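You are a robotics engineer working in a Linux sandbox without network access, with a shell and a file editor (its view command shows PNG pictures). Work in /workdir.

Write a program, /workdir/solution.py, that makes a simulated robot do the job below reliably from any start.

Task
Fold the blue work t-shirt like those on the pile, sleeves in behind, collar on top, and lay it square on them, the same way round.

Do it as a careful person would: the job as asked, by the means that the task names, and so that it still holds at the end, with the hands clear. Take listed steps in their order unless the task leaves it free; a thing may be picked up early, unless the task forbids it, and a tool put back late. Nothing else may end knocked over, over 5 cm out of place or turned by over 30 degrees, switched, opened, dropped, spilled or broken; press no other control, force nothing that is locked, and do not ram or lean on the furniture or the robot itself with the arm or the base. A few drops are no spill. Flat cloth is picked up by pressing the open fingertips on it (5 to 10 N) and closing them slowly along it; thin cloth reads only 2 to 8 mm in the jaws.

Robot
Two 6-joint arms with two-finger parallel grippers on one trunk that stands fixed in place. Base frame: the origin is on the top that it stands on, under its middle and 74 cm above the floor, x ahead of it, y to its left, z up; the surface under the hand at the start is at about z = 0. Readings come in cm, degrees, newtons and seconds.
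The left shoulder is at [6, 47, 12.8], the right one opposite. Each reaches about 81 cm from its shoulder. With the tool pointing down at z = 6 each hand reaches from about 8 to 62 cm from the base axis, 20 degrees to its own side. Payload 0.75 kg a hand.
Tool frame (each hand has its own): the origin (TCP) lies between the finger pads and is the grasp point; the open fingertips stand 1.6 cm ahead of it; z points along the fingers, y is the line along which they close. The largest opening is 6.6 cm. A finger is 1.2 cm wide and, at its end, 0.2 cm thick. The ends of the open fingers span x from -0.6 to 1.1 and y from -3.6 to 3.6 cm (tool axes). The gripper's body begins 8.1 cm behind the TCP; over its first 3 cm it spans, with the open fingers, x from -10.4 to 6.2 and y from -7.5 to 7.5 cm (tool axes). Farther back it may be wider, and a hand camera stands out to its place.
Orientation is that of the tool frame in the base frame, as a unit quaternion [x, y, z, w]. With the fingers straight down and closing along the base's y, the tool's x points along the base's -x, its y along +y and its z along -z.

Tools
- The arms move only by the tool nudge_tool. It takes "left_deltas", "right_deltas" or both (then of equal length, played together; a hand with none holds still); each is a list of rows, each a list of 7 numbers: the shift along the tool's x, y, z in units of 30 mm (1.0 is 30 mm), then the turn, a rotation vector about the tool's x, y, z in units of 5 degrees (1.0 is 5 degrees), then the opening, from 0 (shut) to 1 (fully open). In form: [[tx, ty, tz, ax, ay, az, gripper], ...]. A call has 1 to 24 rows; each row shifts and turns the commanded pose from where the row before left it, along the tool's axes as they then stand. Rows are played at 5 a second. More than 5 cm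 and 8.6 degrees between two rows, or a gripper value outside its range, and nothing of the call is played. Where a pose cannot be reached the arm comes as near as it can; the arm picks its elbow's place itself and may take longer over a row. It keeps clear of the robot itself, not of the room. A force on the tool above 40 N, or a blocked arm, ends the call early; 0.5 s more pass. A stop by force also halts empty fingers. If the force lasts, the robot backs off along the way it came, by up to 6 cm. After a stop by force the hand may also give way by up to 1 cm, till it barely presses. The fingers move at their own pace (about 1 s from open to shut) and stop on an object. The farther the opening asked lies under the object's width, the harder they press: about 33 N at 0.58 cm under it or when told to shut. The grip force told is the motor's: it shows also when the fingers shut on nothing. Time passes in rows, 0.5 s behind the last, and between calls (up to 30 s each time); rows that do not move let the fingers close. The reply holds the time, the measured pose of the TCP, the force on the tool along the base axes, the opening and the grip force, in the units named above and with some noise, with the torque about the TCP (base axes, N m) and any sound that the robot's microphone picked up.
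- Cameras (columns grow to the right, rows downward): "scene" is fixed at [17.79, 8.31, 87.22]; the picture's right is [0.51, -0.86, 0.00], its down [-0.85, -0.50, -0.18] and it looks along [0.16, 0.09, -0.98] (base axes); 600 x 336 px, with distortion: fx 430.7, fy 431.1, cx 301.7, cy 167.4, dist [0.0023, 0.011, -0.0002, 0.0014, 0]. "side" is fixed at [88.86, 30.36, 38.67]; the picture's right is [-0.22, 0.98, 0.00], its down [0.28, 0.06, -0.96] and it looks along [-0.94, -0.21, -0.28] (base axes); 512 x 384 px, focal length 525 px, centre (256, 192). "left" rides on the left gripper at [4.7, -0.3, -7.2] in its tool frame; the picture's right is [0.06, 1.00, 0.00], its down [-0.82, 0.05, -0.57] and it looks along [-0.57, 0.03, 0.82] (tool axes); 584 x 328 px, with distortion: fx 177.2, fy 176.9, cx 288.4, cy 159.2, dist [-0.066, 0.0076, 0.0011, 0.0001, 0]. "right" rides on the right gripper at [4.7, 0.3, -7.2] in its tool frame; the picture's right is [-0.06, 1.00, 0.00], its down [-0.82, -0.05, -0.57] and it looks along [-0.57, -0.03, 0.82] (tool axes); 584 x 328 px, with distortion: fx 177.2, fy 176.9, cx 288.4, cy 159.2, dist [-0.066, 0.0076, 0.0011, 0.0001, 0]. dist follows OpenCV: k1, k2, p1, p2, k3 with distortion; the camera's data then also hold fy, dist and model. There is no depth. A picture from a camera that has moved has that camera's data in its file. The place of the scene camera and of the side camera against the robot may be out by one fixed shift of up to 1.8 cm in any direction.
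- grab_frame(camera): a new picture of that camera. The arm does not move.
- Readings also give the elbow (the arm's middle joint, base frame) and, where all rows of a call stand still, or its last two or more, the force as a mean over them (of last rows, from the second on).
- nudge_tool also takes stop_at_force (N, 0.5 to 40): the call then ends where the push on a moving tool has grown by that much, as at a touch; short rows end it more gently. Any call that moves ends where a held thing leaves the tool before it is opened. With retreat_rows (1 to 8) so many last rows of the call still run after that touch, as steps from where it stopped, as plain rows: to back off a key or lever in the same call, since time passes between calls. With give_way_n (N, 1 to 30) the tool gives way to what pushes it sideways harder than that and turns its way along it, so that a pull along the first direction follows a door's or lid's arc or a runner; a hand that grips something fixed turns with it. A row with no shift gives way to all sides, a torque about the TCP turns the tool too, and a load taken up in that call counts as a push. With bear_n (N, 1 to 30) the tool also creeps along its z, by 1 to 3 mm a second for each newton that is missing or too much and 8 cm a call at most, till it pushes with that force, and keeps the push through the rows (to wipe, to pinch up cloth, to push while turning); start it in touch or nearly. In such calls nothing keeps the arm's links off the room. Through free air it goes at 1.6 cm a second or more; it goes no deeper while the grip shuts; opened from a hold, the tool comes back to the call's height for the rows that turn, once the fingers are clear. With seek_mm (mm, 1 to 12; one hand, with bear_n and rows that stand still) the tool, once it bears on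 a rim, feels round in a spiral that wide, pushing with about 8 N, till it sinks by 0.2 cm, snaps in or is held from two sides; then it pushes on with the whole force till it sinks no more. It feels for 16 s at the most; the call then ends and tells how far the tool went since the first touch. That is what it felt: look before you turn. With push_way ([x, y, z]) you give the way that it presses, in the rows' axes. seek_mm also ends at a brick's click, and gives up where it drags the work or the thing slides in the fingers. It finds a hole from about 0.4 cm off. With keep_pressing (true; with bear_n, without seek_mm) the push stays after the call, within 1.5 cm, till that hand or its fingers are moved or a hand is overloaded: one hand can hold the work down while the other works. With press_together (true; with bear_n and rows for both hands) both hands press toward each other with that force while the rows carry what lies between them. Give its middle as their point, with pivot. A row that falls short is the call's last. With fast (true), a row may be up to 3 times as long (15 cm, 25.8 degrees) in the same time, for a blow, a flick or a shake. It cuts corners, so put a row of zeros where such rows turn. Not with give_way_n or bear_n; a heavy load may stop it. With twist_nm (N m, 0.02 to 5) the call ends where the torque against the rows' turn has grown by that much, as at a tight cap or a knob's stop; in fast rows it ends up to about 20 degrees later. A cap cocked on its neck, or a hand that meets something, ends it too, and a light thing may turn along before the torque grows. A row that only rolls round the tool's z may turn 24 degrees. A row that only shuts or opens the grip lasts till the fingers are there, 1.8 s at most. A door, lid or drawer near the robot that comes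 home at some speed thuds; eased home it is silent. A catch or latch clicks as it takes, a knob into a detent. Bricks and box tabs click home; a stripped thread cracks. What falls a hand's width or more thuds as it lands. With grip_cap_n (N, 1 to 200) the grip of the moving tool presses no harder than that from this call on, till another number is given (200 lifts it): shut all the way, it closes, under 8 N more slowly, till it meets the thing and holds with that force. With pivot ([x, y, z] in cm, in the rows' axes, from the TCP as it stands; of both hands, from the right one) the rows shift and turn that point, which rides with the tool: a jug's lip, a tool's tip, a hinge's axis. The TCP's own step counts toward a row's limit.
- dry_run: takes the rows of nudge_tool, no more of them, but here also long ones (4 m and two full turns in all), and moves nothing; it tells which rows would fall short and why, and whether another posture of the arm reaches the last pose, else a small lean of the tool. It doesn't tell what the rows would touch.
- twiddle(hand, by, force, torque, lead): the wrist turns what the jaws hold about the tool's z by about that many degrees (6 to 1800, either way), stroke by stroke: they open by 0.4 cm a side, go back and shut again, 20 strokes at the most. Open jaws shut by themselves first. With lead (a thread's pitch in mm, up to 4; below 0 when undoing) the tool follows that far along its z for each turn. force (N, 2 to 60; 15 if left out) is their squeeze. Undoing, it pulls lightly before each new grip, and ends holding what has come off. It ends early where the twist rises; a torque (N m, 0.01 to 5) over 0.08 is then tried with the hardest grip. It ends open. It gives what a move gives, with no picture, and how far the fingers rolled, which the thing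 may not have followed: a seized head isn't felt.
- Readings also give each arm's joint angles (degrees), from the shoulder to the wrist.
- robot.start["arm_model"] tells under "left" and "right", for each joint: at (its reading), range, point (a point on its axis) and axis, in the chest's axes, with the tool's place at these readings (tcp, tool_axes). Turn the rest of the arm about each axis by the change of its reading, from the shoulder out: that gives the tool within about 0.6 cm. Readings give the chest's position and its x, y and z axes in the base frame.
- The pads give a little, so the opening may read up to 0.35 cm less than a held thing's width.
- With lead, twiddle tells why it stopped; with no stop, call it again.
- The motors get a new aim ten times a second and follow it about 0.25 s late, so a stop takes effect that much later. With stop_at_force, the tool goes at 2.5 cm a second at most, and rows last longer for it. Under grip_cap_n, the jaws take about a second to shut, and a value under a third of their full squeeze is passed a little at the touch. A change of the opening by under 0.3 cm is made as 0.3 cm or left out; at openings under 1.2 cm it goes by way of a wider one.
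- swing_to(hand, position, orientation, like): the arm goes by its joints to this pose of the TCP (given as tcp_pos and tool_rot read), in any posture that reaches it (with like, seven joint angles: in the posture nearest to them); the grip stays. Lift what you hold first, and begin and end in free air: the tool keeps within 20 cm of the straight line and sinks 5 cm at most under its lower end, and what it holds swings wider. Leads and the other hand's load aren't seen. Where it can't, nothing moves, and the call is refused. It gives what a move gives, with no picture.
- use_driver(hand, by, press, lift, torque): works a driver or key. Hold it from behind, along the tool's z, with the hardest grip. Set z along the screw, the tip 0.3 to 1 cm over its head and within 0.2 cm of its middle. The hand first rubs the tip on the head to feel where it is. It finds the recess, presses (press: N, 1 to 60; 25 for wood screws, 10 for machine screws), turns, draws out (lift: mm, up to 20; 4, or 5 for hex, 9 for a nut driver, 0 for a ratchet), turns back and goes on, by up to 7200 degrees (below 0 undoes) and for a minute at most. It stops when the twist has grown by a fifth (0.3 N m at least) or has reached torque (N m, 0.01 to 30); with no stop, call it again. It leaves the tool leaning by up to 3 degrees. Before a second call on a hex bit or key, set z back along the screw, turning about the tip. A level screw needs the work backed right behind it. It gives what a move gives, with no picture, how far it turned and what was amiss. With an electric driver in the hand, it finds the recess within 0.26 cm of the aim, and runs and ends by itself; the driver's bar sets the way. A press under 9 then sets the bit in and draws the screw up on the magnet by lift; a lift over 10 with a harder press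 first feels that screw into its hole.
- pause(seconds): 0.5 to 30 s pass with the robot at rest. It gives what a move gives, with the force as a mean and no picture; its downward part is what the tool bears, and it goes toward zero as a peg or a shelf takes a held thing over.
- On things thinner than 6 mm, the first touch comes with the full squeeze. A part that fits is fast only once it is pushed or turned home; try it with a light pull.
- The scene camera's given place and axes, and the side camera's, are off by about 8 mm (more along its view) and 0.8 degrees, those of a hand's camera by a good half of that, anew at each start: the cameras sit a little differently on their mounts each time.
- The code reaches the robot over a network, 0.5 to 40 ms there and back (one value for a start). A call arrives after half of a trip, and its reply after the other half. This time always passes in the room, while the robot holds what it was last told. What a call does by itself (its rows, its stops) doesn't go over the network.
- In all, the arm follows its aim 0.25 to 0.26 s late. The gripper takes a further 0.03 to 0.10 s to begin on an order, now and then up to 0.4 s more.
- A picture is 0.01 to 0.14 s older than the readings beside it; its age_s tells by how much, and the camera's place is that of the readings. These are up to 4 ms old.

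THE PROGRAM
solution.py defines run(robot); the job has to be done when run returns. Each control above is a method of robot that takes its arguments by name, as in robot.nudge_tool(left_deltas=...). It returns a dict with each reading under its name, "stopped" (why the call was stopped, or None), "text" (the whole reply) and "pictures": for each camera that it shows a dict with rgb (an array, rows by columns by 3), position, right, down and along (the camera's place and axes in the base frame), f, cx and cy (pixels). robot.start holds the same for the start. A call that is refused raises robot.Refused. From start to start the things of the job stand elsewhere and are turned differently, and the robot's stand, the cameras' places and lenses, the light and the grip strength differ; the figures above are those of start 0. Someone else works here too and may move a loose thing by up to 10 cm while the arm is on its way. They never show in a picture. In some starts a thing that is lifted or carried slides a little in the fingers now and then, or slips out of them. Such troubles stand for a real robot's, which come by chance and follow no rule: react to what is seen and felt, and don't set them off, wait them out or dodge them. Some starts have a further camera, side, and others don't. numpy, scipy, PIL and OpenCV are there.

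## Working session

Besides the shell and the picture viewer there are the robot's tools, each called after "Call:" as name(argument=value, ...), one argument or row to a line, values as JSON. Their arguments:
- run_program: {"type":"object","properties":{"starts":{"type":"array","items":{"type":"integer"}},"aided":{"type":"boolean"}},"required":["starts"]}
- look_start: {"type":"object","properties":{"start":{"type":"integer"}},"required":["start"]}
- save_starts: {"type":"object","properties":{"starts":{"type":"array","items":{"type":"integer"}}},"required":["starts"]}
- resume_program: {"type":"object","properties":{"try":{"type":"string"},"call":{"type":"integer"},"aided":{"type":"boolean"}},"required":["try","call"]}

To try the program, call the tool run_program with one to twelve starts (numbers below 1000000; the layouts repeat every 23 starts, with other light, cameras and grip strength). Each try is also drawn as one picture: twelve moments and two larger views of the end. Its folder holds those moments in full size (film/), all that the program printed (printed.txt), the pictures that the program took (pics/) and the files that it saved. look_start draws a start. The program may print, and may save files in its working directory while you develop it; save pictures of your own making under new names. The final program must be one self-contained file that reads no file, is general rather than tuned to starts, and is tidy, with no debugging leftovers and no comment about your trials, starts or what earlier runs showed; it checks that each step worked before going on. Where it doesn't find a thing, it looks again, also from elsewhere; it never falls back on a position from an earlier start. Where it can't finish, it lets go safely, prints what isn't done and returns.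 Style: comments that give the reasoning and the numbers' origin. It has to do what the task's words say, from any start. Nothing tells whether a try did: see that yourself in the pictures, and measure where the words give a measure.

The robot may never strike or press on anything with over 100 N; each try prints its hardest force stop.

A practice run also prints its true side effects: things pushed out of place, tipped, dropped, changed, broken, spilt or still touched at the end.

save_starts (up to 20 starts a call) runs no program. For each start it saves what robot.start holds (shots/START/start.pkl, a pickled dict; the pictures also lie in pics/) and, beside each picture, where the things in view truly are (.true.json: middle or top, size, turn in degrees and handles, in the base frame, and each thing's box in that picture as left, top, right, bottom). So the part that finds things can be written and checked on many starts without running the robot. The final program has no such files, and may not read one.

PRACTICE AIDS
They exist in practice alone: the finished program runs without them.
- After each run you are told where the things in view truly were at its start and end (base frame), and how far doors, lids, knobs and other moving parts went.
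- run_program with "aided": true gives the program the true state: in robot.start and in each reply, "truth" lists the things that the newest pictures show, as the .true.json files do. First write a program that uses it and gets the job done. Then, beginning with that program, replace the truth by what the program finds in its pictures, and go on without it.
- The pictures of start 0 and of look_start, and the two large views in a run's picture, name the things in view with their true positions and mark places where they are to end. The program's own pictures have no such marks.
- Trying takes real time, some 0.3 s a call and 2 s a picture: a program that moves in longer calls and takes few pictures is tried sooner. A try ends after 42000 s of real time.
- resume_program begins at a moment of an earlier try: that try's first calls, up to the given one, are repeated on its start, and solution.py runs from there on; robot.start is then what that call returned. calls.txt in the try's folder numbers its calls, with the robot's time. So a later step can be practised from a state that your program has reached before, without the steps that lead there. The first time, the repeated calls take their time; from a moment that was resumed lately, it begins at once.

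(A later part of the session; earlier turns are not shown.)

```bash
cd /workdir && sed -n 420,860p solution.py
```

```text
            move = np.linalg.solve(damped, -jacobian.T @ (w * miss))
            pose[2] += move[2]
            pose[:2] = pivot + move[:2] - turned(middle, pose[2])
        return pose, float((seen * facing * (np.abs(miss) < 1)).sum() / max(seen.sum(), .6 * weights.sum()))

    def search_part(self, part, turns, anchor):
        return self.search(SHIRT.points[part], SHIRT.normals[part], turns, anchor)

    def fit_part(self, part, pose):
        return self.fit(SHIRT.points[part], SHIRT.normals[part], pose)

    def fit_around(self, u, v, reach, pose):
        return self.fit(SHIRT.points, SHIRT.normals, pose, np.exp(-(np.hypot(U - u, V - v) / reach)**4))

    def traces(self, part, pose):
        """The share of a part of the shirt's outline that lies within 1 cm of an edge in view."""
        p = placed(pose, SHIRT.points[part])
        return float((sample(self.trusted, p) * (np.abs(sample(self.distance, p, 1)) < 1)).mean())

    def rim(self, start, direction):
        """Where the cloth ends, going from start in this direction: the median of three rays 1 cm apart."""
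        steps = np.arange(0, 60, .1)
        rays = start + np.arange(-1, 2)[:, None, None] * heading(direction + 90) + steps[:, None] * heading(direction)
        outside = sample(self.distance, rays, 1) >= 0
        outside[:, -1] = True
        return start + np.median(steps[outside.argmax(1)]) * heading(direction)

    def edge_at(self, pose, side, v):
        """u of the cloth's edge on one side (1 or -1) of a shirt."""
        return local(pose, self.rim(spot(pose, 0, v), pose[2] + 90 - 90 * side))[0]

    def lettering(self, within):
        """Places of the white and of the yellow print. Both are far redder than the cloth, only white is bluer."""
        red, blue = self.rgb[..., 0], self.rgb[..., 2]
        inked = within & (red > 1.6 * np.median(red[within]))
        return GRID[inked & (blue > 1.25 * np.median(blue[within]))], GRID[inked & (red > 1.15 * blue)]


def find_pile(views, table, guess=None, top=PILE_TOP):
    """The pile's pose, looked for near a guess if there is one; None if it is not clearly in view."""
    plan = Plan(views, table, top)
    inner = np.mgrid[-12:12.1:2, -14:16.1:2].reshape(2, -1).T * [1, -1]
    if guess is None:
        pose = plan.search(PILE.points, PILE.normals, range(0, 360, 6), inner=inner)
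        # The outline is nearly the same end for end, but the white line is nearer to the collar than the yellow.
        white, yellow = plan.lettering(plan.cloth & (from_pile(pose, GRID) < -4))
        if len(white) and len(yellow) and local(pose, white.mean(0))[1] < local(pose, yellow.mean(0))[1]:
            pose[2] += 180
    else:
        turns = guess[2] + np.arange(-48, 49, 6)
        pose = plan.search(PILE.points, PILE.normals, turns, (np.zeros(2), guess[:2], 10), inner)

    # A camera sees the pile's sides too. A ray along its silhouette just grazes it at some height from foot to top.
    for gate in 4, 2, 1.2:
        rims, weights = [], []
        for view in views:
            p = np.stack([view.ground(view.rim, z) for z in np.linspace(.6, top - .4, 4)])
            ok = (np.abs(from_pile(pose, p).min(0)) < gate) & (view.next_to == CLOTH)
            rims.append(p[:, ok])
            weights.append(np.full(ok.sum(), view.focal[0] / np.linalg.norm(view.pos - [*pose[:2], 0]) / 5))
        rims, weights = np.concatenate(rims, 1), np.concatenate(weights)
        if len(weights) < 40:
            return None
        pose = least_squares(lambda q: from_pile(q, rims).min(0) * weights, pose,
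                             loss='cauchy', f_scale=.4, diff_step=1e-3, x_scale=[1, 1, 4]).x
    pose[2] = wrap(pose[2])
    inside = sample(plan.evidence, placed(pose, inner))
    return pose if (inside > 0).mean() > .25 and (inside < 0).mean() < .17 else None


# --------------------------------------------------------------------------------------------------------- arms

P, N = 'P', 'N'
BOTH = P, N
SIGN = {P: 1, N: -1}
SHOULDER = {hand: np.array([6., 47. * SIGN[hand], 12.8]) for hand in BOTH}
# Shoulder to elbow, elbow to wrist and wrist to TCP, from the arm model. The arm is straight at 60.6.
UPPER_ARM, FOREARM, HAND = 30.58, 30.0, 19.97
# How far the wrist may go from the shoulder before the fingers tilt outward to give more reach. EASY keeps the
# elbow well bent; the longer ones serve where the fingers' direction matters.
EASY, LONG, LONGEST = 56., 58.5, 58.8
TILTS = np.arange(-30., 135., .5)
DOWN = Rotation.from_quat([0, 1, 0, 0])
# As a hand's twist: close the jaws across the arm's own plane, which leaves the wrist the most play.
OUTWARD = 'outward'
# Shut jaws read more than this with any cloth in them; thin cloth reads from 0.2 cm.
EMPTY = .08
# Four layers read about 0.6 to 0.9 cm in the jaws and two less than 0.5.
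FOUR_LAYERS = .53


def azimuth(hand, p):
    return angle(np.asarray(p[:2]) - SHOULDER[hand][:2])


def radius(hand, p):
    return np.linalg.norm(np.asarray(p)[..., :2] - SHOULDER[hand][:2], axis=-1)


def leant(lean):
    """The turn that swings the fingers from straight down toward lean (degrees along x and y)."""
    return Rotation.from_rotvec(np.asarray(lean, float) @ [[0, -1, 0], [1, 0, 0]], degrees=True)


def posture(hand, pose, ease):
    """The orientation for a hand's pose, tilted outward as far as its reach needs; None if no tilt reaches."""
    out = heading(azimuth(hand, pose))
    turns = leant(TILTS[:, None] * out) * (leant(pose[5:]) * Rotation.from_euler('z', pose[3], degrees=True) * DOWN)
    fingers = turns.apply([0, 0, 1])
    wrist = pose[:3] - HAND * fingers - SHOULDER[hand]
    reach = np.linalg.norm(wrist, axis=1)

    # The two links' angles from the vertical, with the elbow up, by the law of cosines.
    chord = np.clip(reach, 5, UPPER_ARM + FOREARM - 1e-6)
    upper = (np.arctan2(np.linalg.norm(wrist[:, :2], axis=1), wrist[:, 2])
             - np.arccos((UPPER_ARM**2 + chord * chord - FOREARM**2) / (2 * UPPER_ARM * chord)))
    fore = upper + np.pi - np.arccos((UPPER_ARM**2 + FOREARM**2 - chord * chord) / (2 * UPPER_ARM * FOREARM))
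    ahead = (unit(wrist[:, :2]) * fingers[:, :2]).sum(1)
    aside = np.abs((unit(wrist[:, :2]) * fingers[:, 1::-1]) @ [1, -1])
    under = ahead * np.cos(fore) - fingers[:, 2] * np.sin(fore) + .5 * aside
    bend = np.degrees(np.arccos(np.clip(ahead * np.sin(fore) + fingers[:, 2] * np.cos(fore), -1, 1)))

    # The joints stay inside the arm model's ranges, and the wrist stays bent downward: going through straight, the
    # forearm would have to roll half round at once.
    ok = (reach < 59.6) & (under > .2) & (bend < 120) & (np.degrees(upper) < 79) & (wrist[:, :2] @ out > 5)
    if not ok.any():
        return None
    cost = np.abs(TILTS) + 3 * np.maximum(reach - ease, 0)**2 + .05 * np.maximum(35 - bend, 0)**2
    return turns[int(np.argmin(np.where(ok, cost, np.inf)))]


def can_pinch(hand, p):
    """Whether leaning fingers reach this place on the table, clear of the arm's plate, the mast and the rail."""
    return 16 < radius(hand, p[:2]) < 69.5 and np.linalg.norm(p[:2]) > 9.4 and p[0] > 5


def stance(hand, p, along, least_pitch=0., about=0.):
    """Twist, pitch and lean that put both fingertips level on p, closing as nearly along `along` as reach allows.

    The fingers may pitch only about the line on which they close, or one tip would lift off. Near the mast the hand
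    prefers to come from its own side. `about` turns it round, to keep its camera out of the way later.
    """
    outward = azimuth(hand, p)
    shy = 40 * SIGN[hand] * (np.linalg.norm(p[:2]) < 16)
    for off in (shy + wrap(along - outward - 90 - shy, 180)) * np.linspace(1, 0, 10):
        for pitch in np.arange(least_pitch, 33 if off else 60):
            lean = pitch * heading(outward + off)
            if np.linalg.norm(p - HAND * leant(lean).apply([0, 0, -1]) - SHOULDER[hand]) < 58.6:
                return outward + off + about, pitch, lean
    raise Stopped('a spot is out of reach')


class Arms:
    """Moves the hands through poses [x, y, z, twist, grip, lean along x, lean along y] of the mirrored frame."""

    def __init__(self, robot):
        self.robot, self.reply, self.side = robot, robot.start, 1
        self.name = {P: 'left', N: 'right'}
        self.pose, self.turn = {}, {}
        for hand in BOTH:
            self.take_over(hand)

    def swap(self):
        self.side = -self.side
        self.name, self.turn = ({P: pair[N], N: pair[P]} for pair in (self.name, self.turn))
        flip = np.array([1, -1, 1, -1, 1, 1, -1])
        self.pose = {P: self.pose[N] * flip, N: self.pose[P] * flip}

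    def mirror(self, p):
        return np.array(p, float) * [1, self.side, 1]

    def mirror_turn(self, turn):
        return Rotation.from_quat(turn.as_quat() * [self.side, 1, self.side, 1])

    def at(self, hand):
        return self.mirror(self.reply[self.name[hand] + '_tcp_pos'])

    def opening(self, hand):
        return self.reply[self.name[hand] + '_opening']

    def grip(self, hand):
        return self.pose[hand][4]

    def at_least(self, hand, z):
        return max(z, self.pose[hand][2])

    def holds(self, hand):
        return self.grip(hand) == 0 and self.opening(hand) > EMPTY

    def check(self, hands):
        if not all(self.holds(hand) for hand in hands):
            raise Stopped('the shirt has slipped out')

    def take_over(self, hand):
        """Takes the measured pose for the commanded one, as at the start and after a stop."""
        self.turn[hand] = Rotation.from_quat(self.reply[self.name[hand] + '_tool_rot'])
        *_, z, w = (self.mirror_turn(self.turn[hand]) * DOWN.inv()).as_quat()
        outward = azimuth(hand, self.at(hand))
        twist = outward + wrap(2 * np.degrees(np.arctan2(z, w)) - outward)
        # No bunch of this cloth is 1.6 cm thick, so narrower jaws are shut on it and must stay so.
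        grip = min(1., self.opening(hand) / 6.6) if self.opening(hand) > 1.6 else 0.
        self.pose[hand] = np.r_[self.at(hand), twist, grip, 0., 0.]

    def reachable(self, hand, pose, ease):
        """The nearest pose that the arm can take, and its orientation in the base frame."""
        pose, outward = pose.copy(), azimuth(hand, pose)
        pose[3] = np.clip(pose[3], outward - 160, outward + 160)
        for _ in range(120):
            turn = posture(hand, pose, ease)
            if turn is not None:
                return pose, self.mirror_turn(turn)
            away = pose[:3] - SHOULDER[hand]
            pose[:3] += -.3 * unit(away) if np.linalg.norm(away) > 62 else .3 * unit(away * [1, 1, 0])
        raise Stopped('a pose is out of reach')

    def along(self, ways, hands, step, ease):
        """Yields reachable poses and orientations on the straight lines from one waypoint to the next."""
        start = {hand: self.pose[hand] for hand in hands}
        for way in ways:
            goal = {hand: start[hand].copy() for hand in hands}
            for hand in hands:
                for i, value in enumerate(way.get(hand, ())):
                    if value is not None:
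                        goal[hand][i] = azimuth(hand, goal[hand]) if value is OUTWARD else value
            longest = max(np.linalg.norm(goal[hand][:3] - start[hand][:3]) for hand in hands)
            count = way.get('rows') or int(np.ceil(max(1, longest / way.get('step', step))))
            for k in range(1, count + 1):
                yield {hand: self.reachable(hand, start[hand] + (goal[hand] - start[hand]) * k / count,
                                            way.get('ease', ease)) for hand in hands}
            start = goal

    def go(self, *ways, step=9., ease=EASY):
        """Moves through waypoints {hand: pose}. A pose may be cut short, and None keeps a value.

        A row goes `step` cm, which sets the speed. A waypoint may have its own 'step' or 'ease', or a number of
        'rows'; with that alone the hands wait.
        """
        hands = [hand for hand in BOTH if any(hand in way for way in ways)]
        place, turn = {h: self.pose[h][:3] for h in hands}, {h: self.turn[h] for h in hands}
        rows, states, fast = {h: [] for h in hands}, [], False
        for aim in self.along(ways, hands, step, ease):
            shift = {h: aim[h][0][:3] - place[h] for h in hands}
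            swing = {h: (turn[h].inv() * aim[h][1]).as_rotvec() for h in hands}
            # A fast row may go 15 cm and 25.8 degrees, a plain one 5 cm and 8.6 degrees; its units are 3 cm and 5.
            cm, degrees = (max(map(np.linalg.norm, each.values())) for each in (shift, swing))
            degrees = np.degrees(degrees)
            parts = int(np.ceil(max(1, cm / 14, degrees / 22)))
            fast |= bool(cm / parts > 4.95 or degrees / parts > 8.5)
            for _ in range(parts):
                for h in hands:
                    row = (*turn[h].inv().apply(self.mirror(shift[h] / parts)) / 3,
                           *np.degrees(swing[h] / parts) / 5, np.clip(aim[h][0][4], 0, 1))
                    rows[h].append([float(value) for value in row])
                    place[h], turn[h] = place[h] + shift[h] / parts, turn[h] * Rotation.from_rotvec(swing[h] / parts)
                states.append({h: (np.r_[place[h], aim[h][0][3:]], turn[h]) for h in hands})

        for first in range(0, len(states), 24):
            deltas = {self.name[h] + '_deltas': rows[h][first:first + 24] for h in hands}
            try:
                self.reply = self.robot.nudge_tool(**deltas, fast=fast)
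            except self.robot.Refused as refusal:
                raise Stopped(str(refusal)) from refusal
            for h in hands:
                self.pose[h], self.turn[h] = states[first:first + 24][-1][h]
            if self.reply['stopped'] or 'out of reach' in self.reply['text']:
                for h in hands:
                    self.take_over(h)
                raise Stopped(self.reply['stopped'] or 'a row fell short')

    def pinch(self, spots, gap=.9, z=0., above=10., least=EMPTY):
        """Pinches up cloth that lies at height z. spots is {hand: (x, y, and stance's further arguments)}.

        A hand that gets less than `least` tries twice more, a little deeper; the last time any cloth will do.
        """
        def pose(hand, grip, deeper, up=0.):
            # The open tips touch with the TCP 1.8 cm up; they stand 0.7 cm off its axis, which counts when pitched.
            # The soft arm makes the 5 to 10 N out of an aim 0.8 cm lower, or less near its shoulder.
            x, y, *how = spots[hand]
            twist, pitch, lean = stance(hand, np.array([x, y, z + 1]), *how)
            press = min(.8, radius(hand, [x, y]) / 50) + deeper
            return [x, y, z + up + heading(pitch) @ [1.8, .7] - press, twist, grip, *lean]

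        for deeper in 0, .2, .35:
            down = [{h: pose(h, gap, deeper, up) for h in spots} for up in (2.5 if deeper else above, 2.5, 0.)]
            down[-1]['rows'] = 2
            shares = *np.linspace(1, 0, 2 + round(5 * gap)), 0, 0
            closing = [{**{h: pose(h, gap * share, deeper) for h in spots}, 'rows': 1} for share in shares]
            try:
                self.go(*down, *closing, ease=LONGEST)
            except Stopped as stop:
                # A fold that gives way between the closing tips ends the call as if a held thing had left them.
                if 'left the tool' not in str(stop):
                    raise
                self.go(*closing[-3:], ease=LONGEST)
            spots = {h: place for h, place in spots.items() if self.opening(h) <= (least if deeper < .3 else EMPTY)}
            if not spots:
                return
            self.release(spots, up=2)
        raise Stopped('the pinch is empty')

    def release(self, hands, gap=.45, up=12):
        """Opens only partway and draws back along the fingers for 4 cm before rising, so as not to drag the cloth."""
        fingers = {h: self.mirror(self.turn[h].apply([0, 0, 1])) for h in hands}

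        def back(by, rise=0.):
            return {h: [*(self.pose[h][:3] - by * fingers[h] + [0, 0, rise]), None, gap] for h in hands}

        ways = [{**back(.1), 'rows': 1}, {**back(.5), 'rows': 3}, back(min(up, 4))]
        if up > 4:
            ways.append(back(4, up - 4))
        self.go(*ways, step=4.5, ease=LONGEST)


# --------------------------------------------------------------------------------------------- pushing the pile

# The pile slides like a plate with even friction: it moves along the push, and turns by the push's lever over its
# squared radius of gyration, about (28^2 + 37^2) / 12.
GYRATION = 178.
# Its faces' distances from the middle: side, bottom, side, collar.
FACES = np.array([14.2, 18.4, 14.2, 18.4])
# A shove is (face, offset along it, skew, length). The open jaws are 7 cm wide and must have both tips on the face,
# so the collar is pushed only in its hollow. Up to 18 degrees of skew the tips do not slide along the cloth.
SHOVES = np.array([[(face, offset, skew, length) for length in range(0, 43, 2)]
                   for face, most in enumerate((11, 9, 11, 2))
                   for offset in (-11, -9, -5, -2, 0, 2, 5, 9, 11) if abs(offset) <= most
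                   for skew in (-18, -9, 0, 9, 18)], float)
PILE_RIM = np.array([(14.5 * a, 19 * b) for a in np.linspace(-1, 1, 6) for b in np.linspace(-1, 1, 7)
                     if max(abs(a), abs(b)) == 1])


def shoved(pose, shove, share=1.):
    """The pile's pose after this share of a shove, the point that is then touched, and the inward direction there."""
    face, offset, skew, length = np.moveaxis(shove, -1, 0)
    depth = FACES[face.astype(int)]
    lever = depth * np.sin(np.radians(skew)) + offset * np.cos(np.radians(skew))
    turn = np.degrees(-lever / GYRATION * length * share)
    inward = pose[2] + 90 * face
    # The middle goes along an arc; this is its chord.
    middle = pose[:2] + (length * share * np.sinc(turn / 360))[..., None] * heading(inward + skew + turn / 2)
    touch = middle - depth[..., None] * heading(inward + turn) + offset[..., None] * heading(inward + turn + 90)
    return np.concatenate([middle, (pose[2] + turn)[..., None]], -1), touch, inward + turn


class Route:
    """Chooses shoves toward one goal. It knows the poses that are one or two shoves from it, and what those cost.

    1 cm, 4 degrees and one more shove all count the same.
    """

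    def __init__(self, goal, slack, table, from_cloth, lean):
        self.goal, self.slack, self.lean, self.edges = goal, slack, lean, edges_of(table)
        # Room left beside the loose shirt, the mast and the arms' plates, for the pile's rim and for the wider hand.
        mast, plates = np.linalg.norm(GRID, axis=-1), np.min([radius(hand, GRID) for hand in BOTH], 0)
        self.pile_room = np.min([from_cloth - 1, mast - 7.5, plates - 12.5], 0).astype(np.float32)
        self.hand_room = np.min([from_cloth - 4.5, mast - 11, plates - 19], 0).astype(np.float32)
        self.tightest = min(0, sample(self.pile_room, placed(goal, PILE_RIM)).min() - 1)
        # The pile's middle stays well on the table, and where a hand can still get behind it.
        self.limit = np.minimum(self.edges - [13, 9, 14, 14], [50, 99, max(57, goal[1] + 3), 99])

        # The last shove's error remains, so its cost weighs more.
        last = self.moves(goal, -1)[0] * [1, 1, 1, 1.3]
        before = [self.moves(node[:3], -1)[0] + [0, 0, 0, node[3]] for node in self.thinned(last, [3, 3, 12])]
        before = self.thinned(np.concatenate(before + [last]), [1, 1, 4])
        self.tree = cKDTree(self.scaled(np.r_[[[*goal, 1]], last, before]))

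    @staticmethod
    def thinned(nodes, size):
        """The cheapest node in each cell of this size."""
        nodes = nodes[np.argsort(nodes[:, 3])]
        return nodes[np.unique(np.round(nodes[:, :3] / size) @ [1e6, 1e3, 1], return_index=True)[1]]

    def scaled(self, nodes):
        return np.c_[wrap(nodes[:, :3] - self.goal) / [1, 1, 4], nodes[:, 3]]

    def moves(self, pose, sense, lenient=0.):
        """The free shoves that start (sense 1) or end (-1) at this pose, with the margins cut by `lenient` cm.

        Gives their other ends with their costs, the shoves themselves, and which hands can do each.
        """
        def room(image, p):
            cells = cell(p).astype(np.float32)[..., ::-1]
            found = cv2.remap(image, cells.reshape(len(cells), -1, 2).copy(), None, cv2.INTER_NEAREST)
            return found.reshape(cells.shape[:-1])

        now, touch, inward = shoved(pose, SHOVES, sense)
        into, across = heading(inward), heading(now[..., 2])[..., None, :]
        rim = now[..., None, :2] + PILE_RIM[:, :1] * across + PILE_RIM[:, 1:] * across[..., ::-1] * [-1, 1]
        clear = room(self.pile_room, rim).min(-1)
        tips = touch - 3 * into
        wrist = touch - (1 + HAND * np.sin(np.radians(self.lean))) * into
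        # A pile that already stands tight may go on, as long as that gets no worse.
        free = clear > min(self.tightest, clear[0, 0] - .5) - lenient
        free &= (room(self.hand_room, tips) > -lenient / 2) & (room(self.hand_room, wrist) > -1.5)
        free &= (now[..., :2] @ SIDES.T < np.maximum(self.limit, SIDES @ pose[:2] + 1) + lenient).all(-1)
        # Both tips, 3.3 cm to either side, stay over the table.
        free &= (touch @ SIDES.T + 3.3 * np.abs(into[..., ::-1] @ SIDES.T) < self.edges - .5).all(-1)
        able = []
        for hand in BOTH:
            # Pushing away from its shoulder a hand may tilt, and so reaches farther. It can't get behind the mast.
            outward = (unit(wrist - SHOULDER[hand][:2]) * into).sum(-1).clip(0, 1)
            reaches = radius(hand, wrist) < 57 + 6 * outward + lenient / 2
            able.append(free & reaches & ((tips[..., 0] > 12) | (tips[..., 1] * SIGN[hand] > 0)))
        able = np.logical_and.accumulate(able, -1)
        ok = able.any(0) & (SHOVES[..., 3] > 0)
        # Long and skewed shoves end less surely.
        _, _, skew, length = SHOVES[ok].T
        return np.c_[now[ok], 1 + .008 * length + .0006 * np.abs(skew) * (length + 10)], SHOVES[ok], able[:, ok].T

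    def next_shove(self, pose, barred):
        """The best shove from here and the hand for it, shunning the barred faces; None if none is free."""
        best = np.inf, None
        for lenient in 0, 2:
            ends, shoves, able = self.moves(pose, 1, lenient)
            if not len(ends):
                continue
            off = misfit(ends[:, :3], self.goal, self.slack)
            to_go = self.tree.query(self.scaled(ends * [1, 1, 1, 0]), p=1)[0]
            to_go = np.minimum(to_go, np.where(off < .9, 2.5 * off**2, np.inf))
            costs = ends[:, 3] + to_go + .5 * lenient + 9 * np.isin(shoves[:, 0], barred)
            k = costs.argmin()
            if costs[k] < best[0]:
                touch = shoved(pose, shoves[k], .5)[1]
                hand = min((h for h, ok in zip(BOTH, able[k]) if ok), key=lambda h: radius(h, touch))
                best = costs[k], (shoves[k], hand)
        return best[1]


# -------------------------------------------------------------------------------------- where to take the shirt

# On the shoulder, 3 cm in from the sleeve's seam. Held there and by the hem's corner below, the shirt hangs flat.
SHOULDER_HOLD = 17.2, 7.1
# From there to the hem's corner is 58 cm, and a corner is 75 cm or more from the opposite sleeve. A span beyond
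# this one therefore shows that the hands have opposite ends of the shirt.
DIAGONAL = 66.
# The length to double the shirt to: that of those on the pile, and a little for the folds' thickness.
DOUBLED_LENGTH = 36.
# The line of the near side fold.
FOLD_U = -14.2


def tips(plan):
```

```bash
cd /workdir && sed -n 860,1290p solution.py
```

```text
def tips(plan):
    """Up to six tips of the cloth's outline, the best first.

    Half the neighbourhood of a straight edge is cloth, and less at a tip. Best is a sharp one with much cloth
    behind it, as at a corner of the body.
    """
    close, wide = blurred(plan.cloth, 3), blurred(plan.cloth, 10)
    bluntness, found = np.where(plan.cloth & (close < .45), close - .7 * wide, np.inf), []
    while len(found) < 6 and bluntness.min() < np.inf:
        found.append(GRID[np.unravel_index(bluntness.argmin(), bluntness.shape)])
        bluntness[np.linalg.norm(GRID - found[-1], axis=-1) < 8] = np.inf
    return found


def hem_corners(plan):
    """A corner of the hem, if one lies open: only there do two edges longer than a sleeve meet squarely."""
    part = np.hypot(U - HALF_BODY, V - LENGTH) < 22
    points, normals = SHIRT.points[part] - [HALF_BODY, -LENGTH], SHIRT.normals[part]
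    pose, share = plan.fit(points, normals, plan.search(points, normals, range(0, 360, 10)))
    return [pose[:2]] if share > .9 else []


def at_tip(plan, tip, inset=2.6):
    """A pinch across a tip of the cloth, so far inside that the tip is about as wide as the open jaws."""
    near = GRID[plan.cloth & (np.linalg.norm(GRID - tip, axis=-1) < 4)]
    if not len(near):
        raise Stopped('there is no cloth where it should lie')
    into = unit(near.mean(0) - tip)
    return (*(tip + inset * into), angle(into) + 90)


def find_print(plan, pose, least=7):
    """Middle and direction of the white line on the chest; None if less than `least` square cm of it show."""
    u, v = shirt_axes(pose, GRID)
    # The cloth's edge is mixed with the white of the table, so it is left out.
    chest = plan.cloth & (plan.distance < -1.5) & (np.abs(u) < 15) & (np.abs(v - PRINT_V - 1) < 10)
    white = plan.lettering(chest)[0] if chest.any() else []
    if len(white) < least * PX**2:
        return None
    white = local(pose, white)
    middle, slope = np.percentile(white, [4, 96], axis=0).mean(0), np.polyfit(*white.T, 1)[0]
    return np.r_[placed(pose, middle), pose[2] + np.degrees(np.arctan(slope))]


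def side_holds(plan, pose, side):
    """Pinches on the shoulder and the hem's corner of one side of an open shirt; None if one is out of reach."""
    u, v = SHOULDER_HOLD
    cloth = GRID[plan.cloth]
    corner = cloth[(local(pose, cloth) @ [.7 * side, -1]).argmax()]
    # The shoulder slopes by 20 degrees, and the jaws close along it.
    choices = {P: [(*spot(pose, side * (u - inset), v), pose[2] - 20 * side) for inset in (0, 1.5, 3)],
               N: [at_tip(plan, corner, inset) for inset in (2.6, 4, 5.5)]}
    good = {h: [p for p in choices[h] if plan.covers(p, 1.2) and can_pinch(h, p)] for h in BOTH}
    return {h: good[h][0] for h in BOTH} if good[P] and good[N] else None


def free_shoulder(plan, held):
    """Looks for the loose shoulder of a shirt that is trailed by its diagonal, with the hem's corner at `held`.

    Gives a score (0 if it is not convincing), the shirt's pose and a pinch. The diagonal lies along y, which turns
    the shirt by 33 to 67 degrees, depending on where the other hand has it.
    """
    u, v = SHOULDER_HOLD
    corner, found = np.array([2 - HALF_BODY, 2 - LENGTH]), []
    pieces = (np.abs(U) < 9) & (V < 5), (U < -9) & (U > -30) & (V < 14), (U < -29) & (V > 12) & (V < 27)
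    for turns in range(30, 51, 5), range(55, 66, 5):
        pose = plan.search_part((U < 9) & (V < 40), turns, (corner, held, 15))
        pose = plan.fit_part((U < 8) & (U > -30) & (V < 14), pose)[0]
        collar, shoulder, cuff = (plan.traces(piece, pose) for piece in pieces)
        place = (*spot(pose, -u, v), pose[2] + 20)
        score = collar + shoulder + cuff - .02 * max(np.linalg.norm(placed(pose, corner) - held) - 8, 0)
        likely = 33 < pose[2] < 67 and min(collar, shoulder) > .55 and score > 2 and can_pinch(P, place)
        found.append((likely * score, pose, place))
    return max(found, key=lambda f: f[0])


def find_open(plan):
    """Fits a shirt laid out with its collar toward +y: (pose, share) by its lower part, and by its far shoulder.

    The two are fitted apart, since the cloth may be sheared. The near side, where the hands let go, is left out.
    """
    part = (U > -12) & (U < 30)
    pose = plan.search_part(part, range(-30, 31, 5), (np.zeros(2), np.array([31, 32]), 25))
    pose = plan.fit_part(part, pose)[0]
    return plan.fit_part((U > -10) & (V > 40), pose), plan.fit_around(14, 4, 15, pose)


def cross_fold(plan, hem, printed):
    """Two points of the cross fold that gives DOUBLED_LENGTH, one on the line of each side fold.

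    By the pattern that fold lies 32.1 cm below the shoulder's edge, 31.4 above the hem and 20.9 below a point 4 cm
    over the print. The median of the three is still right if one part of the shirt is rumpled.
    """
    points = []
    for u in -HALF_FOLDED, HALF_FOLDED:
        upper, lower = spot(printed, u, -4), spot(hem, u, LENGTH - 9)
        down = angle(lower - upper)
        top, foot = plan.rim(upper, down + 180), plan.rim(lower, down)
        from_top = np.median([32.1, np.linalg.norm(foot - top) - 31.4, np.linalg.norm(upper - top) + 20.9])
        points.append(top + from_top * heading(down))
    return np.array(points)


def seam_holds(plan, crease, far_edge):
    """Pinches on the cross fold, as near the side seams as the hands reach; None if one is more than 9 cm in."""
    across, middle = angle(crease[1] - crease[0]), crease.mean(0)
    insets = np.arange(1.7, 9, .3)[:, None] * heading(across)
    ends = [middle + min(np.linalg.norm(plan.rim(middle, way) - middle), HALF_BODY + 3) * heading(way)
            for way in (across + 180, across)]
    near = [p for p in ends[0] + insets if p[0] > 9.5 and can_pinch(P, p)]
    far = [p for p in ends[1] - insets if p[0] < far_edge - 2 and can_pinch(N, p)]
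    return {P: (*near[0], across + 90), N: (*far[0], across + 90)} if near and far else None


# Smooth cloth shades by up to about 4 % over a few cm; a crease or a pushed-in collar brings that to 5 % and more.
SMOOTH = .044


def roughness(plan, neck, u_from, v_from):
    """How much the shading varies over the top of the folded shirt, between scales of 0.5 and 3 cm."""
    u, v = shirt_axes(neck, GRID)
    top = plan.cloth & (plan.distance < -1) & (u > u_from) & (u < 12.5) & (v > v_from) & (v < 33)
    if top.sum() < 100 * PX**2:
        return 0.
    red, shade = plan.rgb[..., 0], np.log(plan.rgb[..., 2] + 1e-3)
    lettering = top & (v > 12) & (red > 1.4 * np.median(red[top]))
    top &= ~ndimage.binary_dilation(lettering, iterations=3)
    fine, coarse = (blurred(shade * top, scale)[top] / blurred(top, scale)[top] for scale in (.5, 3))
    return (fine - coarse).std()


# ------------------------------------------------------------------------------------------------------ the job

# From here, in front of its own shoulder, a hand's camera looks across the table, and its arm hides little of it.
LOOKOUT = {hand: [30, 50 * SIGN[hand], 40, -90 * SIGN[hand], 1, 0, 0] for hand in BOTH}
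# The longest step of a plain row. It makes 25 cm a second, which the hanging shirt follows without flying.
STEADY = 4.9
# With the shirt on the pile, pushing fingers lean by this much, so that their tips touch only the shirts below.
PUSH_LEAN = 14
# The holds on the side fold are only some 22 cm apart, so the wrists lean outward by this much to clear each other.
TOE_IN = 8
# A round from heap to pile takes 200 to 700 s. A shirt that is not neat is taken off again only while a slow round
# still fits in before the job is given up.
PATIENCE = 1800
LAST_REFOLD = PATIENCE - 700


def rod(arms):
    """Gives a maker of waypoints that carry both holds as on a rod, and the rod's present middle and direction."""
    between = arms.pose[P][:2] - arms.pose[N][:2]
    length, held = np.linalg.norm(between), 90 + wrap(angle(between) - 90)
    twist = {hand: arms.pose[hand][3] for hand in BOTH}

    def carry(middle, z, turn, stretch, toe_in=0., lean=0.):
        return {h: [*(middle + SIGN[h] * (length + stretch) / 2 * heading(turn)), z, twist[h] + turn - held, 0,
                    *(lean * heading(turn - 90) - SIGN[h] * toe_in * heading(turn))] for h in BOTH}

    return carry, arms.pose[N][:2] + between / 2, held


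def pair(x, y, z, span):
    """A waypoint with the shut hands abreast, about y. x is one number, or one for each hand."""
    return {h: [ahead, y + SIGN[h] * span / 2, z, None, 0, 0, 0] for h, ahead in zip(BOTH, np.broadcast_to(x, 2))}


class Job:
    def __init__(self, robot):
        self.robot, self.arms = robot, Arms(robot)
        self.table = None      # its edges along SIDES
        self.scene = None      # a view with the scene camera's corrected pose
        self.pile = None       # where the pile is
        self.home = None       # where it stood
        self.neck = None       # the neck of its top shirt, when ours is laid on it
        self.on_pile = False
        self.misses = 0        # grasps in a row that have failed
        self.folded = 0        # how often the shirt has been folded and inspected

    # Looking

    def time(self):
        return self.arms.reply['time']

    def mind_time(self):
        if self.time() > PATIENCE:
            raise Stopped('the shirt has not come to lie flat in time')

    def far_edge(self):
        return np.nan_to_num(self.table[0], nan=70)

    def mirror(self, views=()):
        self.arms.swap()
        for view in self.scene, *views:
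            view.mirror()
        self.table = self.table[[0, 1, 3, 2]]
        self.pile, self.home = mirrored(self.pile), mirrored(self.home)

    def face_pile(self, views=()):
        """Mirrors so that the pile's place is at +y."""
        if self.home[1] < 0:
            self.mirror(views)

    def shoot(self, hands, outward=False):
        """Pictures by the scene camera and these hands; or by the hands alone, turned toward the table's ends."""
        arms = self.arms
        poses = {h: LOOKOUT[h][:6] + [22 * SIGN[h] * outward] for h in hands}
        if any(np.abs(arms.pose[h] - poses[h]).max() > 1 for h in hands):
            arms.go(*[{h: [None, None, 18]} for h in hands if arms.pose[h][2] < 9], poses, step=13)
        cameras = ([] if outward else ['scene']) + [arms.name[h] for h in hands]
        return [View(self.robot.grab_frame(camera=camera)['pictures'][camera], arms.side) for camera in cameras]

    def views(self, hands=BOTH):
        """New views with corrected poses. A hand's camera is off anew after each move, the scene camera is not."""
        views = self.shoot(hands)
        views[0].pos, views[0].axes = self.scene.pos, self.scene.axes
        if hands:
            register(views[1:], np.array([HAND_SPREAD] * len(hands)), self.table)
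        return views

    def plan(self, views, z=.4, beyond=0, solid=False):
        """The loose shirt, up to `beyond` cm past the far edge of the table."""
        return Plan(views, self.table + [beyond, 0, 0, 0], z, self.pile, solid)

    def plan_on_pile(self, views):
        """The top of the folded shirt. It may be seen against the floor, as it lies higher than the table's edge."""
        return Plan(views, self.table + [12, 0, 0, 0], PILE_TOP + 2.2)

    def survey(self):
        self.arms.go({h: [None, None, self.arms.at_least(h, 28)] for h in BOTH})
        outward = self.shoot(BOTH, outward=True)
        views = self.shoot(BOTH) + outward
        self.table = register(views, np.array([SCENE_SPREAD] + [HAND_SPREAD] * 4))
        self.scene = copy.copy(views[0])
        self.pile = find_pile(views, self.table)
        if self.pile is None:
            raise Stopped('the pile is not to be seen')
        self.home = self.pile.copy()
        return views

    def refind_pile(self, views):
        top = PILE_TOP + 2 * self.on_pile
        seen = find_pile(views, self.table, self.pile, top)
        if seen is None:
            outward = self.shoot(BOTH, outward=True)
            register(outward, np.array([HAND_SPREAD] * 2), self.table)
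            seen = find_pile(views + outward, self.table, self.pile, top)
        if seen is None:
            raise Stopped('the pile is not to be seen')
        self.pile = seen

    # Moving the pile

    def push_pile(self, shove, hand, lean):
        """One shove with the open jaws flat against a face; tells whether it ran to its end."""
        arms, start, done = self.arms, self.pile, False
        _, touch, facing = shoved(start, shove, .5)
        # The jaws work either way round. The way is taken that leaves the wrist enough roll for the whole shove.
        outward = azimuth(hand, touch)
        roll = wrap(facing - outward)
        roll -= 180 * np.sign(roll) * (abs(roll) + abs(facing - shoved(start, shove)[2]) > 135)
        twist = outward + roll - facing

        def at(share, clear, z=2.3 - lean / 70, **how):
            # The tips go half a cm over the table, so that they push the lowest shirt and the pile does not fan
            # out. Past the table's edge they go higher, so as not to catch on it.
            _, touch, facing = shoved(start, shove, share)
            p = touch - clear * heading(facing)
            off_table = (SIDES @ p > edges_of(self.table) - 1.5).any()
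            return {hand: [*p, z + .9 * off_table, facing + twist, 1, *lean * heading(facing)], **how}

        # The first rows are short, to meet the pile gently; then it goes at about 10 cm a second.
        path = 20 * np.linalg.norm(shoved(start, shove, .05)[1] - shoved(start, shove, 0)[1])
        marks = [m for m in (1, 2.4) if m < path - .5] + list(np.linspace(min(4.2, path), path, 1 + int(path / 2.2)))
        try:
            arms.go(at(0, 4, 21, ease=EASY), at(0, 4, 11, ease=57), at(0, 4, 4.2, step=3), ease=LONGEST)
            self.pile = shoved(start, shove, .3)[0]
            arms.go(at(0, 3), at(0, 1, rows=2), *[at(m / path, 1) for m in marks], {'rows': 1}, ease=LONGEST)
            self.pile, done = shoved(start, shove)[0], True
        except Stopped as stop:
            print('A push on the pile broke off:', stop)
        back = arms.pose[hand][:2] - 3 * heading(arms.pose[hand][3] - twist)
        arms.go({hand: [*back, arms.at_least(hand, 4)], 'ease': LONGEST},
                {hand: [*back, arms.at_least(hand, 22)], 'step': 7}, {hand: LOOKOUT[hand]})
        return done

    def slide_pile(self, goal, slack, views):
        """Shoves and looks in turn until the pile is within slack of the goal; gives the last views."""
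        goal, slack, route, barred = np.array(goal, float), np.array(slack, float), None, []
        self.refind_pile(views)
        for count in range(12):
            # Each shove has an error of its own, so after a few a near miss is better left.
            if misfit(self.pile, goal, slack) < 1 + .1 * np.clip(count - 3, 0, 4):
                break
            if route is None:
                from_cloth = np.maximum(self.plan(views, solid=True).distance, 99 * self.on_pile)
                route = Route(goal, slack, self.table, from_cloth, PUSH_LEAN * self.on_pile)
            move = route.next_shove(self.pile, barred)
            if move is None:
                break
            shove, hand = move
            barred = [] if self.push_pile(shove, hand, route.lean) else barred + [shove[0]]
            views = self.views()
            self.refind_pile(views)
        if misfit(self.pile, goal, slack) > 1.8:
            raise Stopped('the pile does not slide into place')
        return views

    def make_room(self, views):
        """The open shirt reaches 33 cm to either side, so the pile stands crosswise beyond that."""
        self.face_pile(views)
        if self.pile[1] < 49:
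            goal = 39, min(54, edges_of(self.table)[2] - 17.2), 90 * np.sign(wrap(self.home[2]))
            views = self.slide_pile(goal, [4.5, 2.5, 10], views)
        return views

    def lane(self, least=0.):
        """y of the line along which the shirt is handled: the middle, or up to 3 cm (or `least`) away from the pile."""
        return np.sign(self.pile[1]) * min(np.clip(abs(self.pile[1]) - 51, -3, 0), -least)

    # From the heap to the open shirt

    def lift(self, hand, place):
        """Pinches one spot and lifts it, has the other hand let go, and mirrors so that N holds the shirt."""
        arms = self.arms
        # The fingers lean toward the cloth, so that it bends less sharply out of the jaws when it hangs.
        pitch = 20 * np.cos(np.radians(place[2] - 90 - azimuth(hand, place)))
        arms.pinch({hand: (*place, pitch)}, gap=.55, above=14)
        self.misses = 0
        if hand == P:
            self.mirror()
        if arms.grip(P) == 0:
            arms.release([P])
        arms.go({N: [None, None, 25, None, 0]}, step=6)

    def take_corner(self, views):
        """Lifts the heap by a corner of the hem or else its best tip; after a miss by the next best."""
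        self.face_pile(views)
        plan, choices = self.plan(views, solid=True), []
        for place in (at_tip(plan, tip) for tip in hem_corners(plan) + tips(plan)):
            hands = [h for h in (N, P) if can_pinch(h, place) and place[0] < self.far_edge() - 2]
            if hands:
                # N is the hand away from the pile, and has it unless it would have to stretch.
                choices.append((min(hands, key=lambda h: max(radius(h, place[:2]), 62) + SIGN[h]), place))
        if not choices:
            raise Stopped('no corner of the shirt is in reach')
        self.misses += 1
        self.lift(*choices[(self.misses - 1) % len(choices)])

    def stretch(self, x, y, z, span, step, most):
        """Lifts both holds and draws them apart until the cloth is taut; gives their distance then.

        The force readings are too coarse for this, but the soft arms show it: taut cloth keeps them 2 cm short.
        """
        arms, way = self.arms, pair(x, y, z, span)
        arms.go({h: [None, None, arms.at_least(h, 15), None, 0] for h in BOTH},
                {h: way[h][:3] + [OUTWARD, 0, 0, 0] for h in BOTH}, step=7)
        while True:
            arms.check(BOTH)
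            reached = np.linalg.norm(arms.at(P) - arms.at(N))
            if span - reached > 2 or span >= most:
                return reached
            span += step
            arms.go(pair(x, y, z, span))

    def take_tail(self):
        """P takes the end of the shirt that hangs from N, which is its farthest point from there; gives the span.

        N hangs it clear of the table, then comes down sideways, so that the end lies on the table as a tail. If
        that is out of view or reach, it is laid again from lower down and farther over.
        """
        arms = self.arms
        arms.go({N: [None, None, arms.at_least(N, 25), None, 0, 0, 0]},
                {N: [28, -24, 77, OUTWARD], P: LOOKOUT[P]}, step=8)
        for y, z, *way in ((-9, 75, (34, -40, 49)), (7, 60, (30, -5, 44), (34, -43, 28)), (10, 47, (34, -21, 21))):
            arms.go({N: [27, y, z, OUTWARD], 'step': 4}, {'rows': 3}, *[{N: [*p, OUTWARD]} for p in way], step=STEADY)
            arms.check([N])
            plan = self.plan(self.views([P]), solid=True)
            if plan.area:
                cloth = GRID[plan.cloth]
                place = at_tip(plan, cloth[(cloth @ [-.2, 1]).argmax()], 3.)
                # Cloth that is seen only farther over than this is still hanging.
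                if can_pinch(P, place) and place[1] > y - 22:
                    arms.pinch({P: place}, gap=.6)
                    return self.stretch(36, self.lane(5), 52, z - 21, 4.5, 76)
        raise Stopped('the hanging end of the shirt is not to be seen')

    def sees_print(self, views, pose):
        """Whether a trailed shirt has its chest up. Most of the print may still be hidden, so a trace will do."""
        return find_print(self.plan(views, beyond=9), pose, .6) is not None

    def find_shoulder(self):
        """Gives the pinch on the trailed shirt's loose shoulder, or None, and whether the chest is up.

        Either hand may have the hem's corner; this mirrors so that N has it.
        """
        views, found = self.views([]), []
        for _ in range(2):
            score, pose, place = free_shoulder(self.plan(views), self.arms.at(N)[:2])
            found.append((score, place, score > 0 and self.sees_print(views, pose)))
            self.mirror(views)
        score, place, chest_up = max(found, key=lambda f: f[0])
        if score > found[0][0]:
            self.mirror()
        return place if score else None, chest_up

    def trail(self, span):
        """Draws the taut diagonal down and outward, so that what hangs from it opens on the table, and looks at it."""
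        arms, y, far = self.arms, self.lane(6), min(self.far_edge() + 7, 67)
        arms.go(pair(22, y, 50, span), {'rows': 2},
                *[pair(x, y, z, span) for x, z in ((40, 30), (56, 12), (far, 6))], step=STEADY)
        arms.check(BOTH)
        found = self.find_shoulder()
        # The holds come back over the table and together before P lets go, so that nothing falls off or springs.
        ways = (8, 13, 2), (18, 14, 4), (19, 5, 20)
        arms.go(*[pair(far - back, self.lane(6), z, span - slack) for back, z, slack in ways], step=6)
        arms.release([P])
        return found

    def free_tip(self):
        """A pinch for P on the tip of the trailed shirt that lies nearest to the robot, or None."""
        plan = self.plan(self.views([P]), solid=True)
        places = [at_tip(plan, tip) for tip in tips(plan)]
        ranked = [(p[0] + .5 * abs(p[1] - self.lane(6)) + 2 * i, p) for i, p in enumerate(places) if can_pinch(P, p)]
        return min(ranked)[1] if ranked else None

    def hang_by_side(self, holds):
        """Lifts the shirt by one side and gives the span to carry it at. If that is no side's length, P lets go."""
        self.arms.pinch(holds, gap=.9 if len(holds) == 1 else .75)
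        span = self.stretch(46, self.lane(), 54, 50, 4, DIAGONAL)
        if 49 < span < 64.7:
            return span - 1
        self.arms.release([P], up=4)
```

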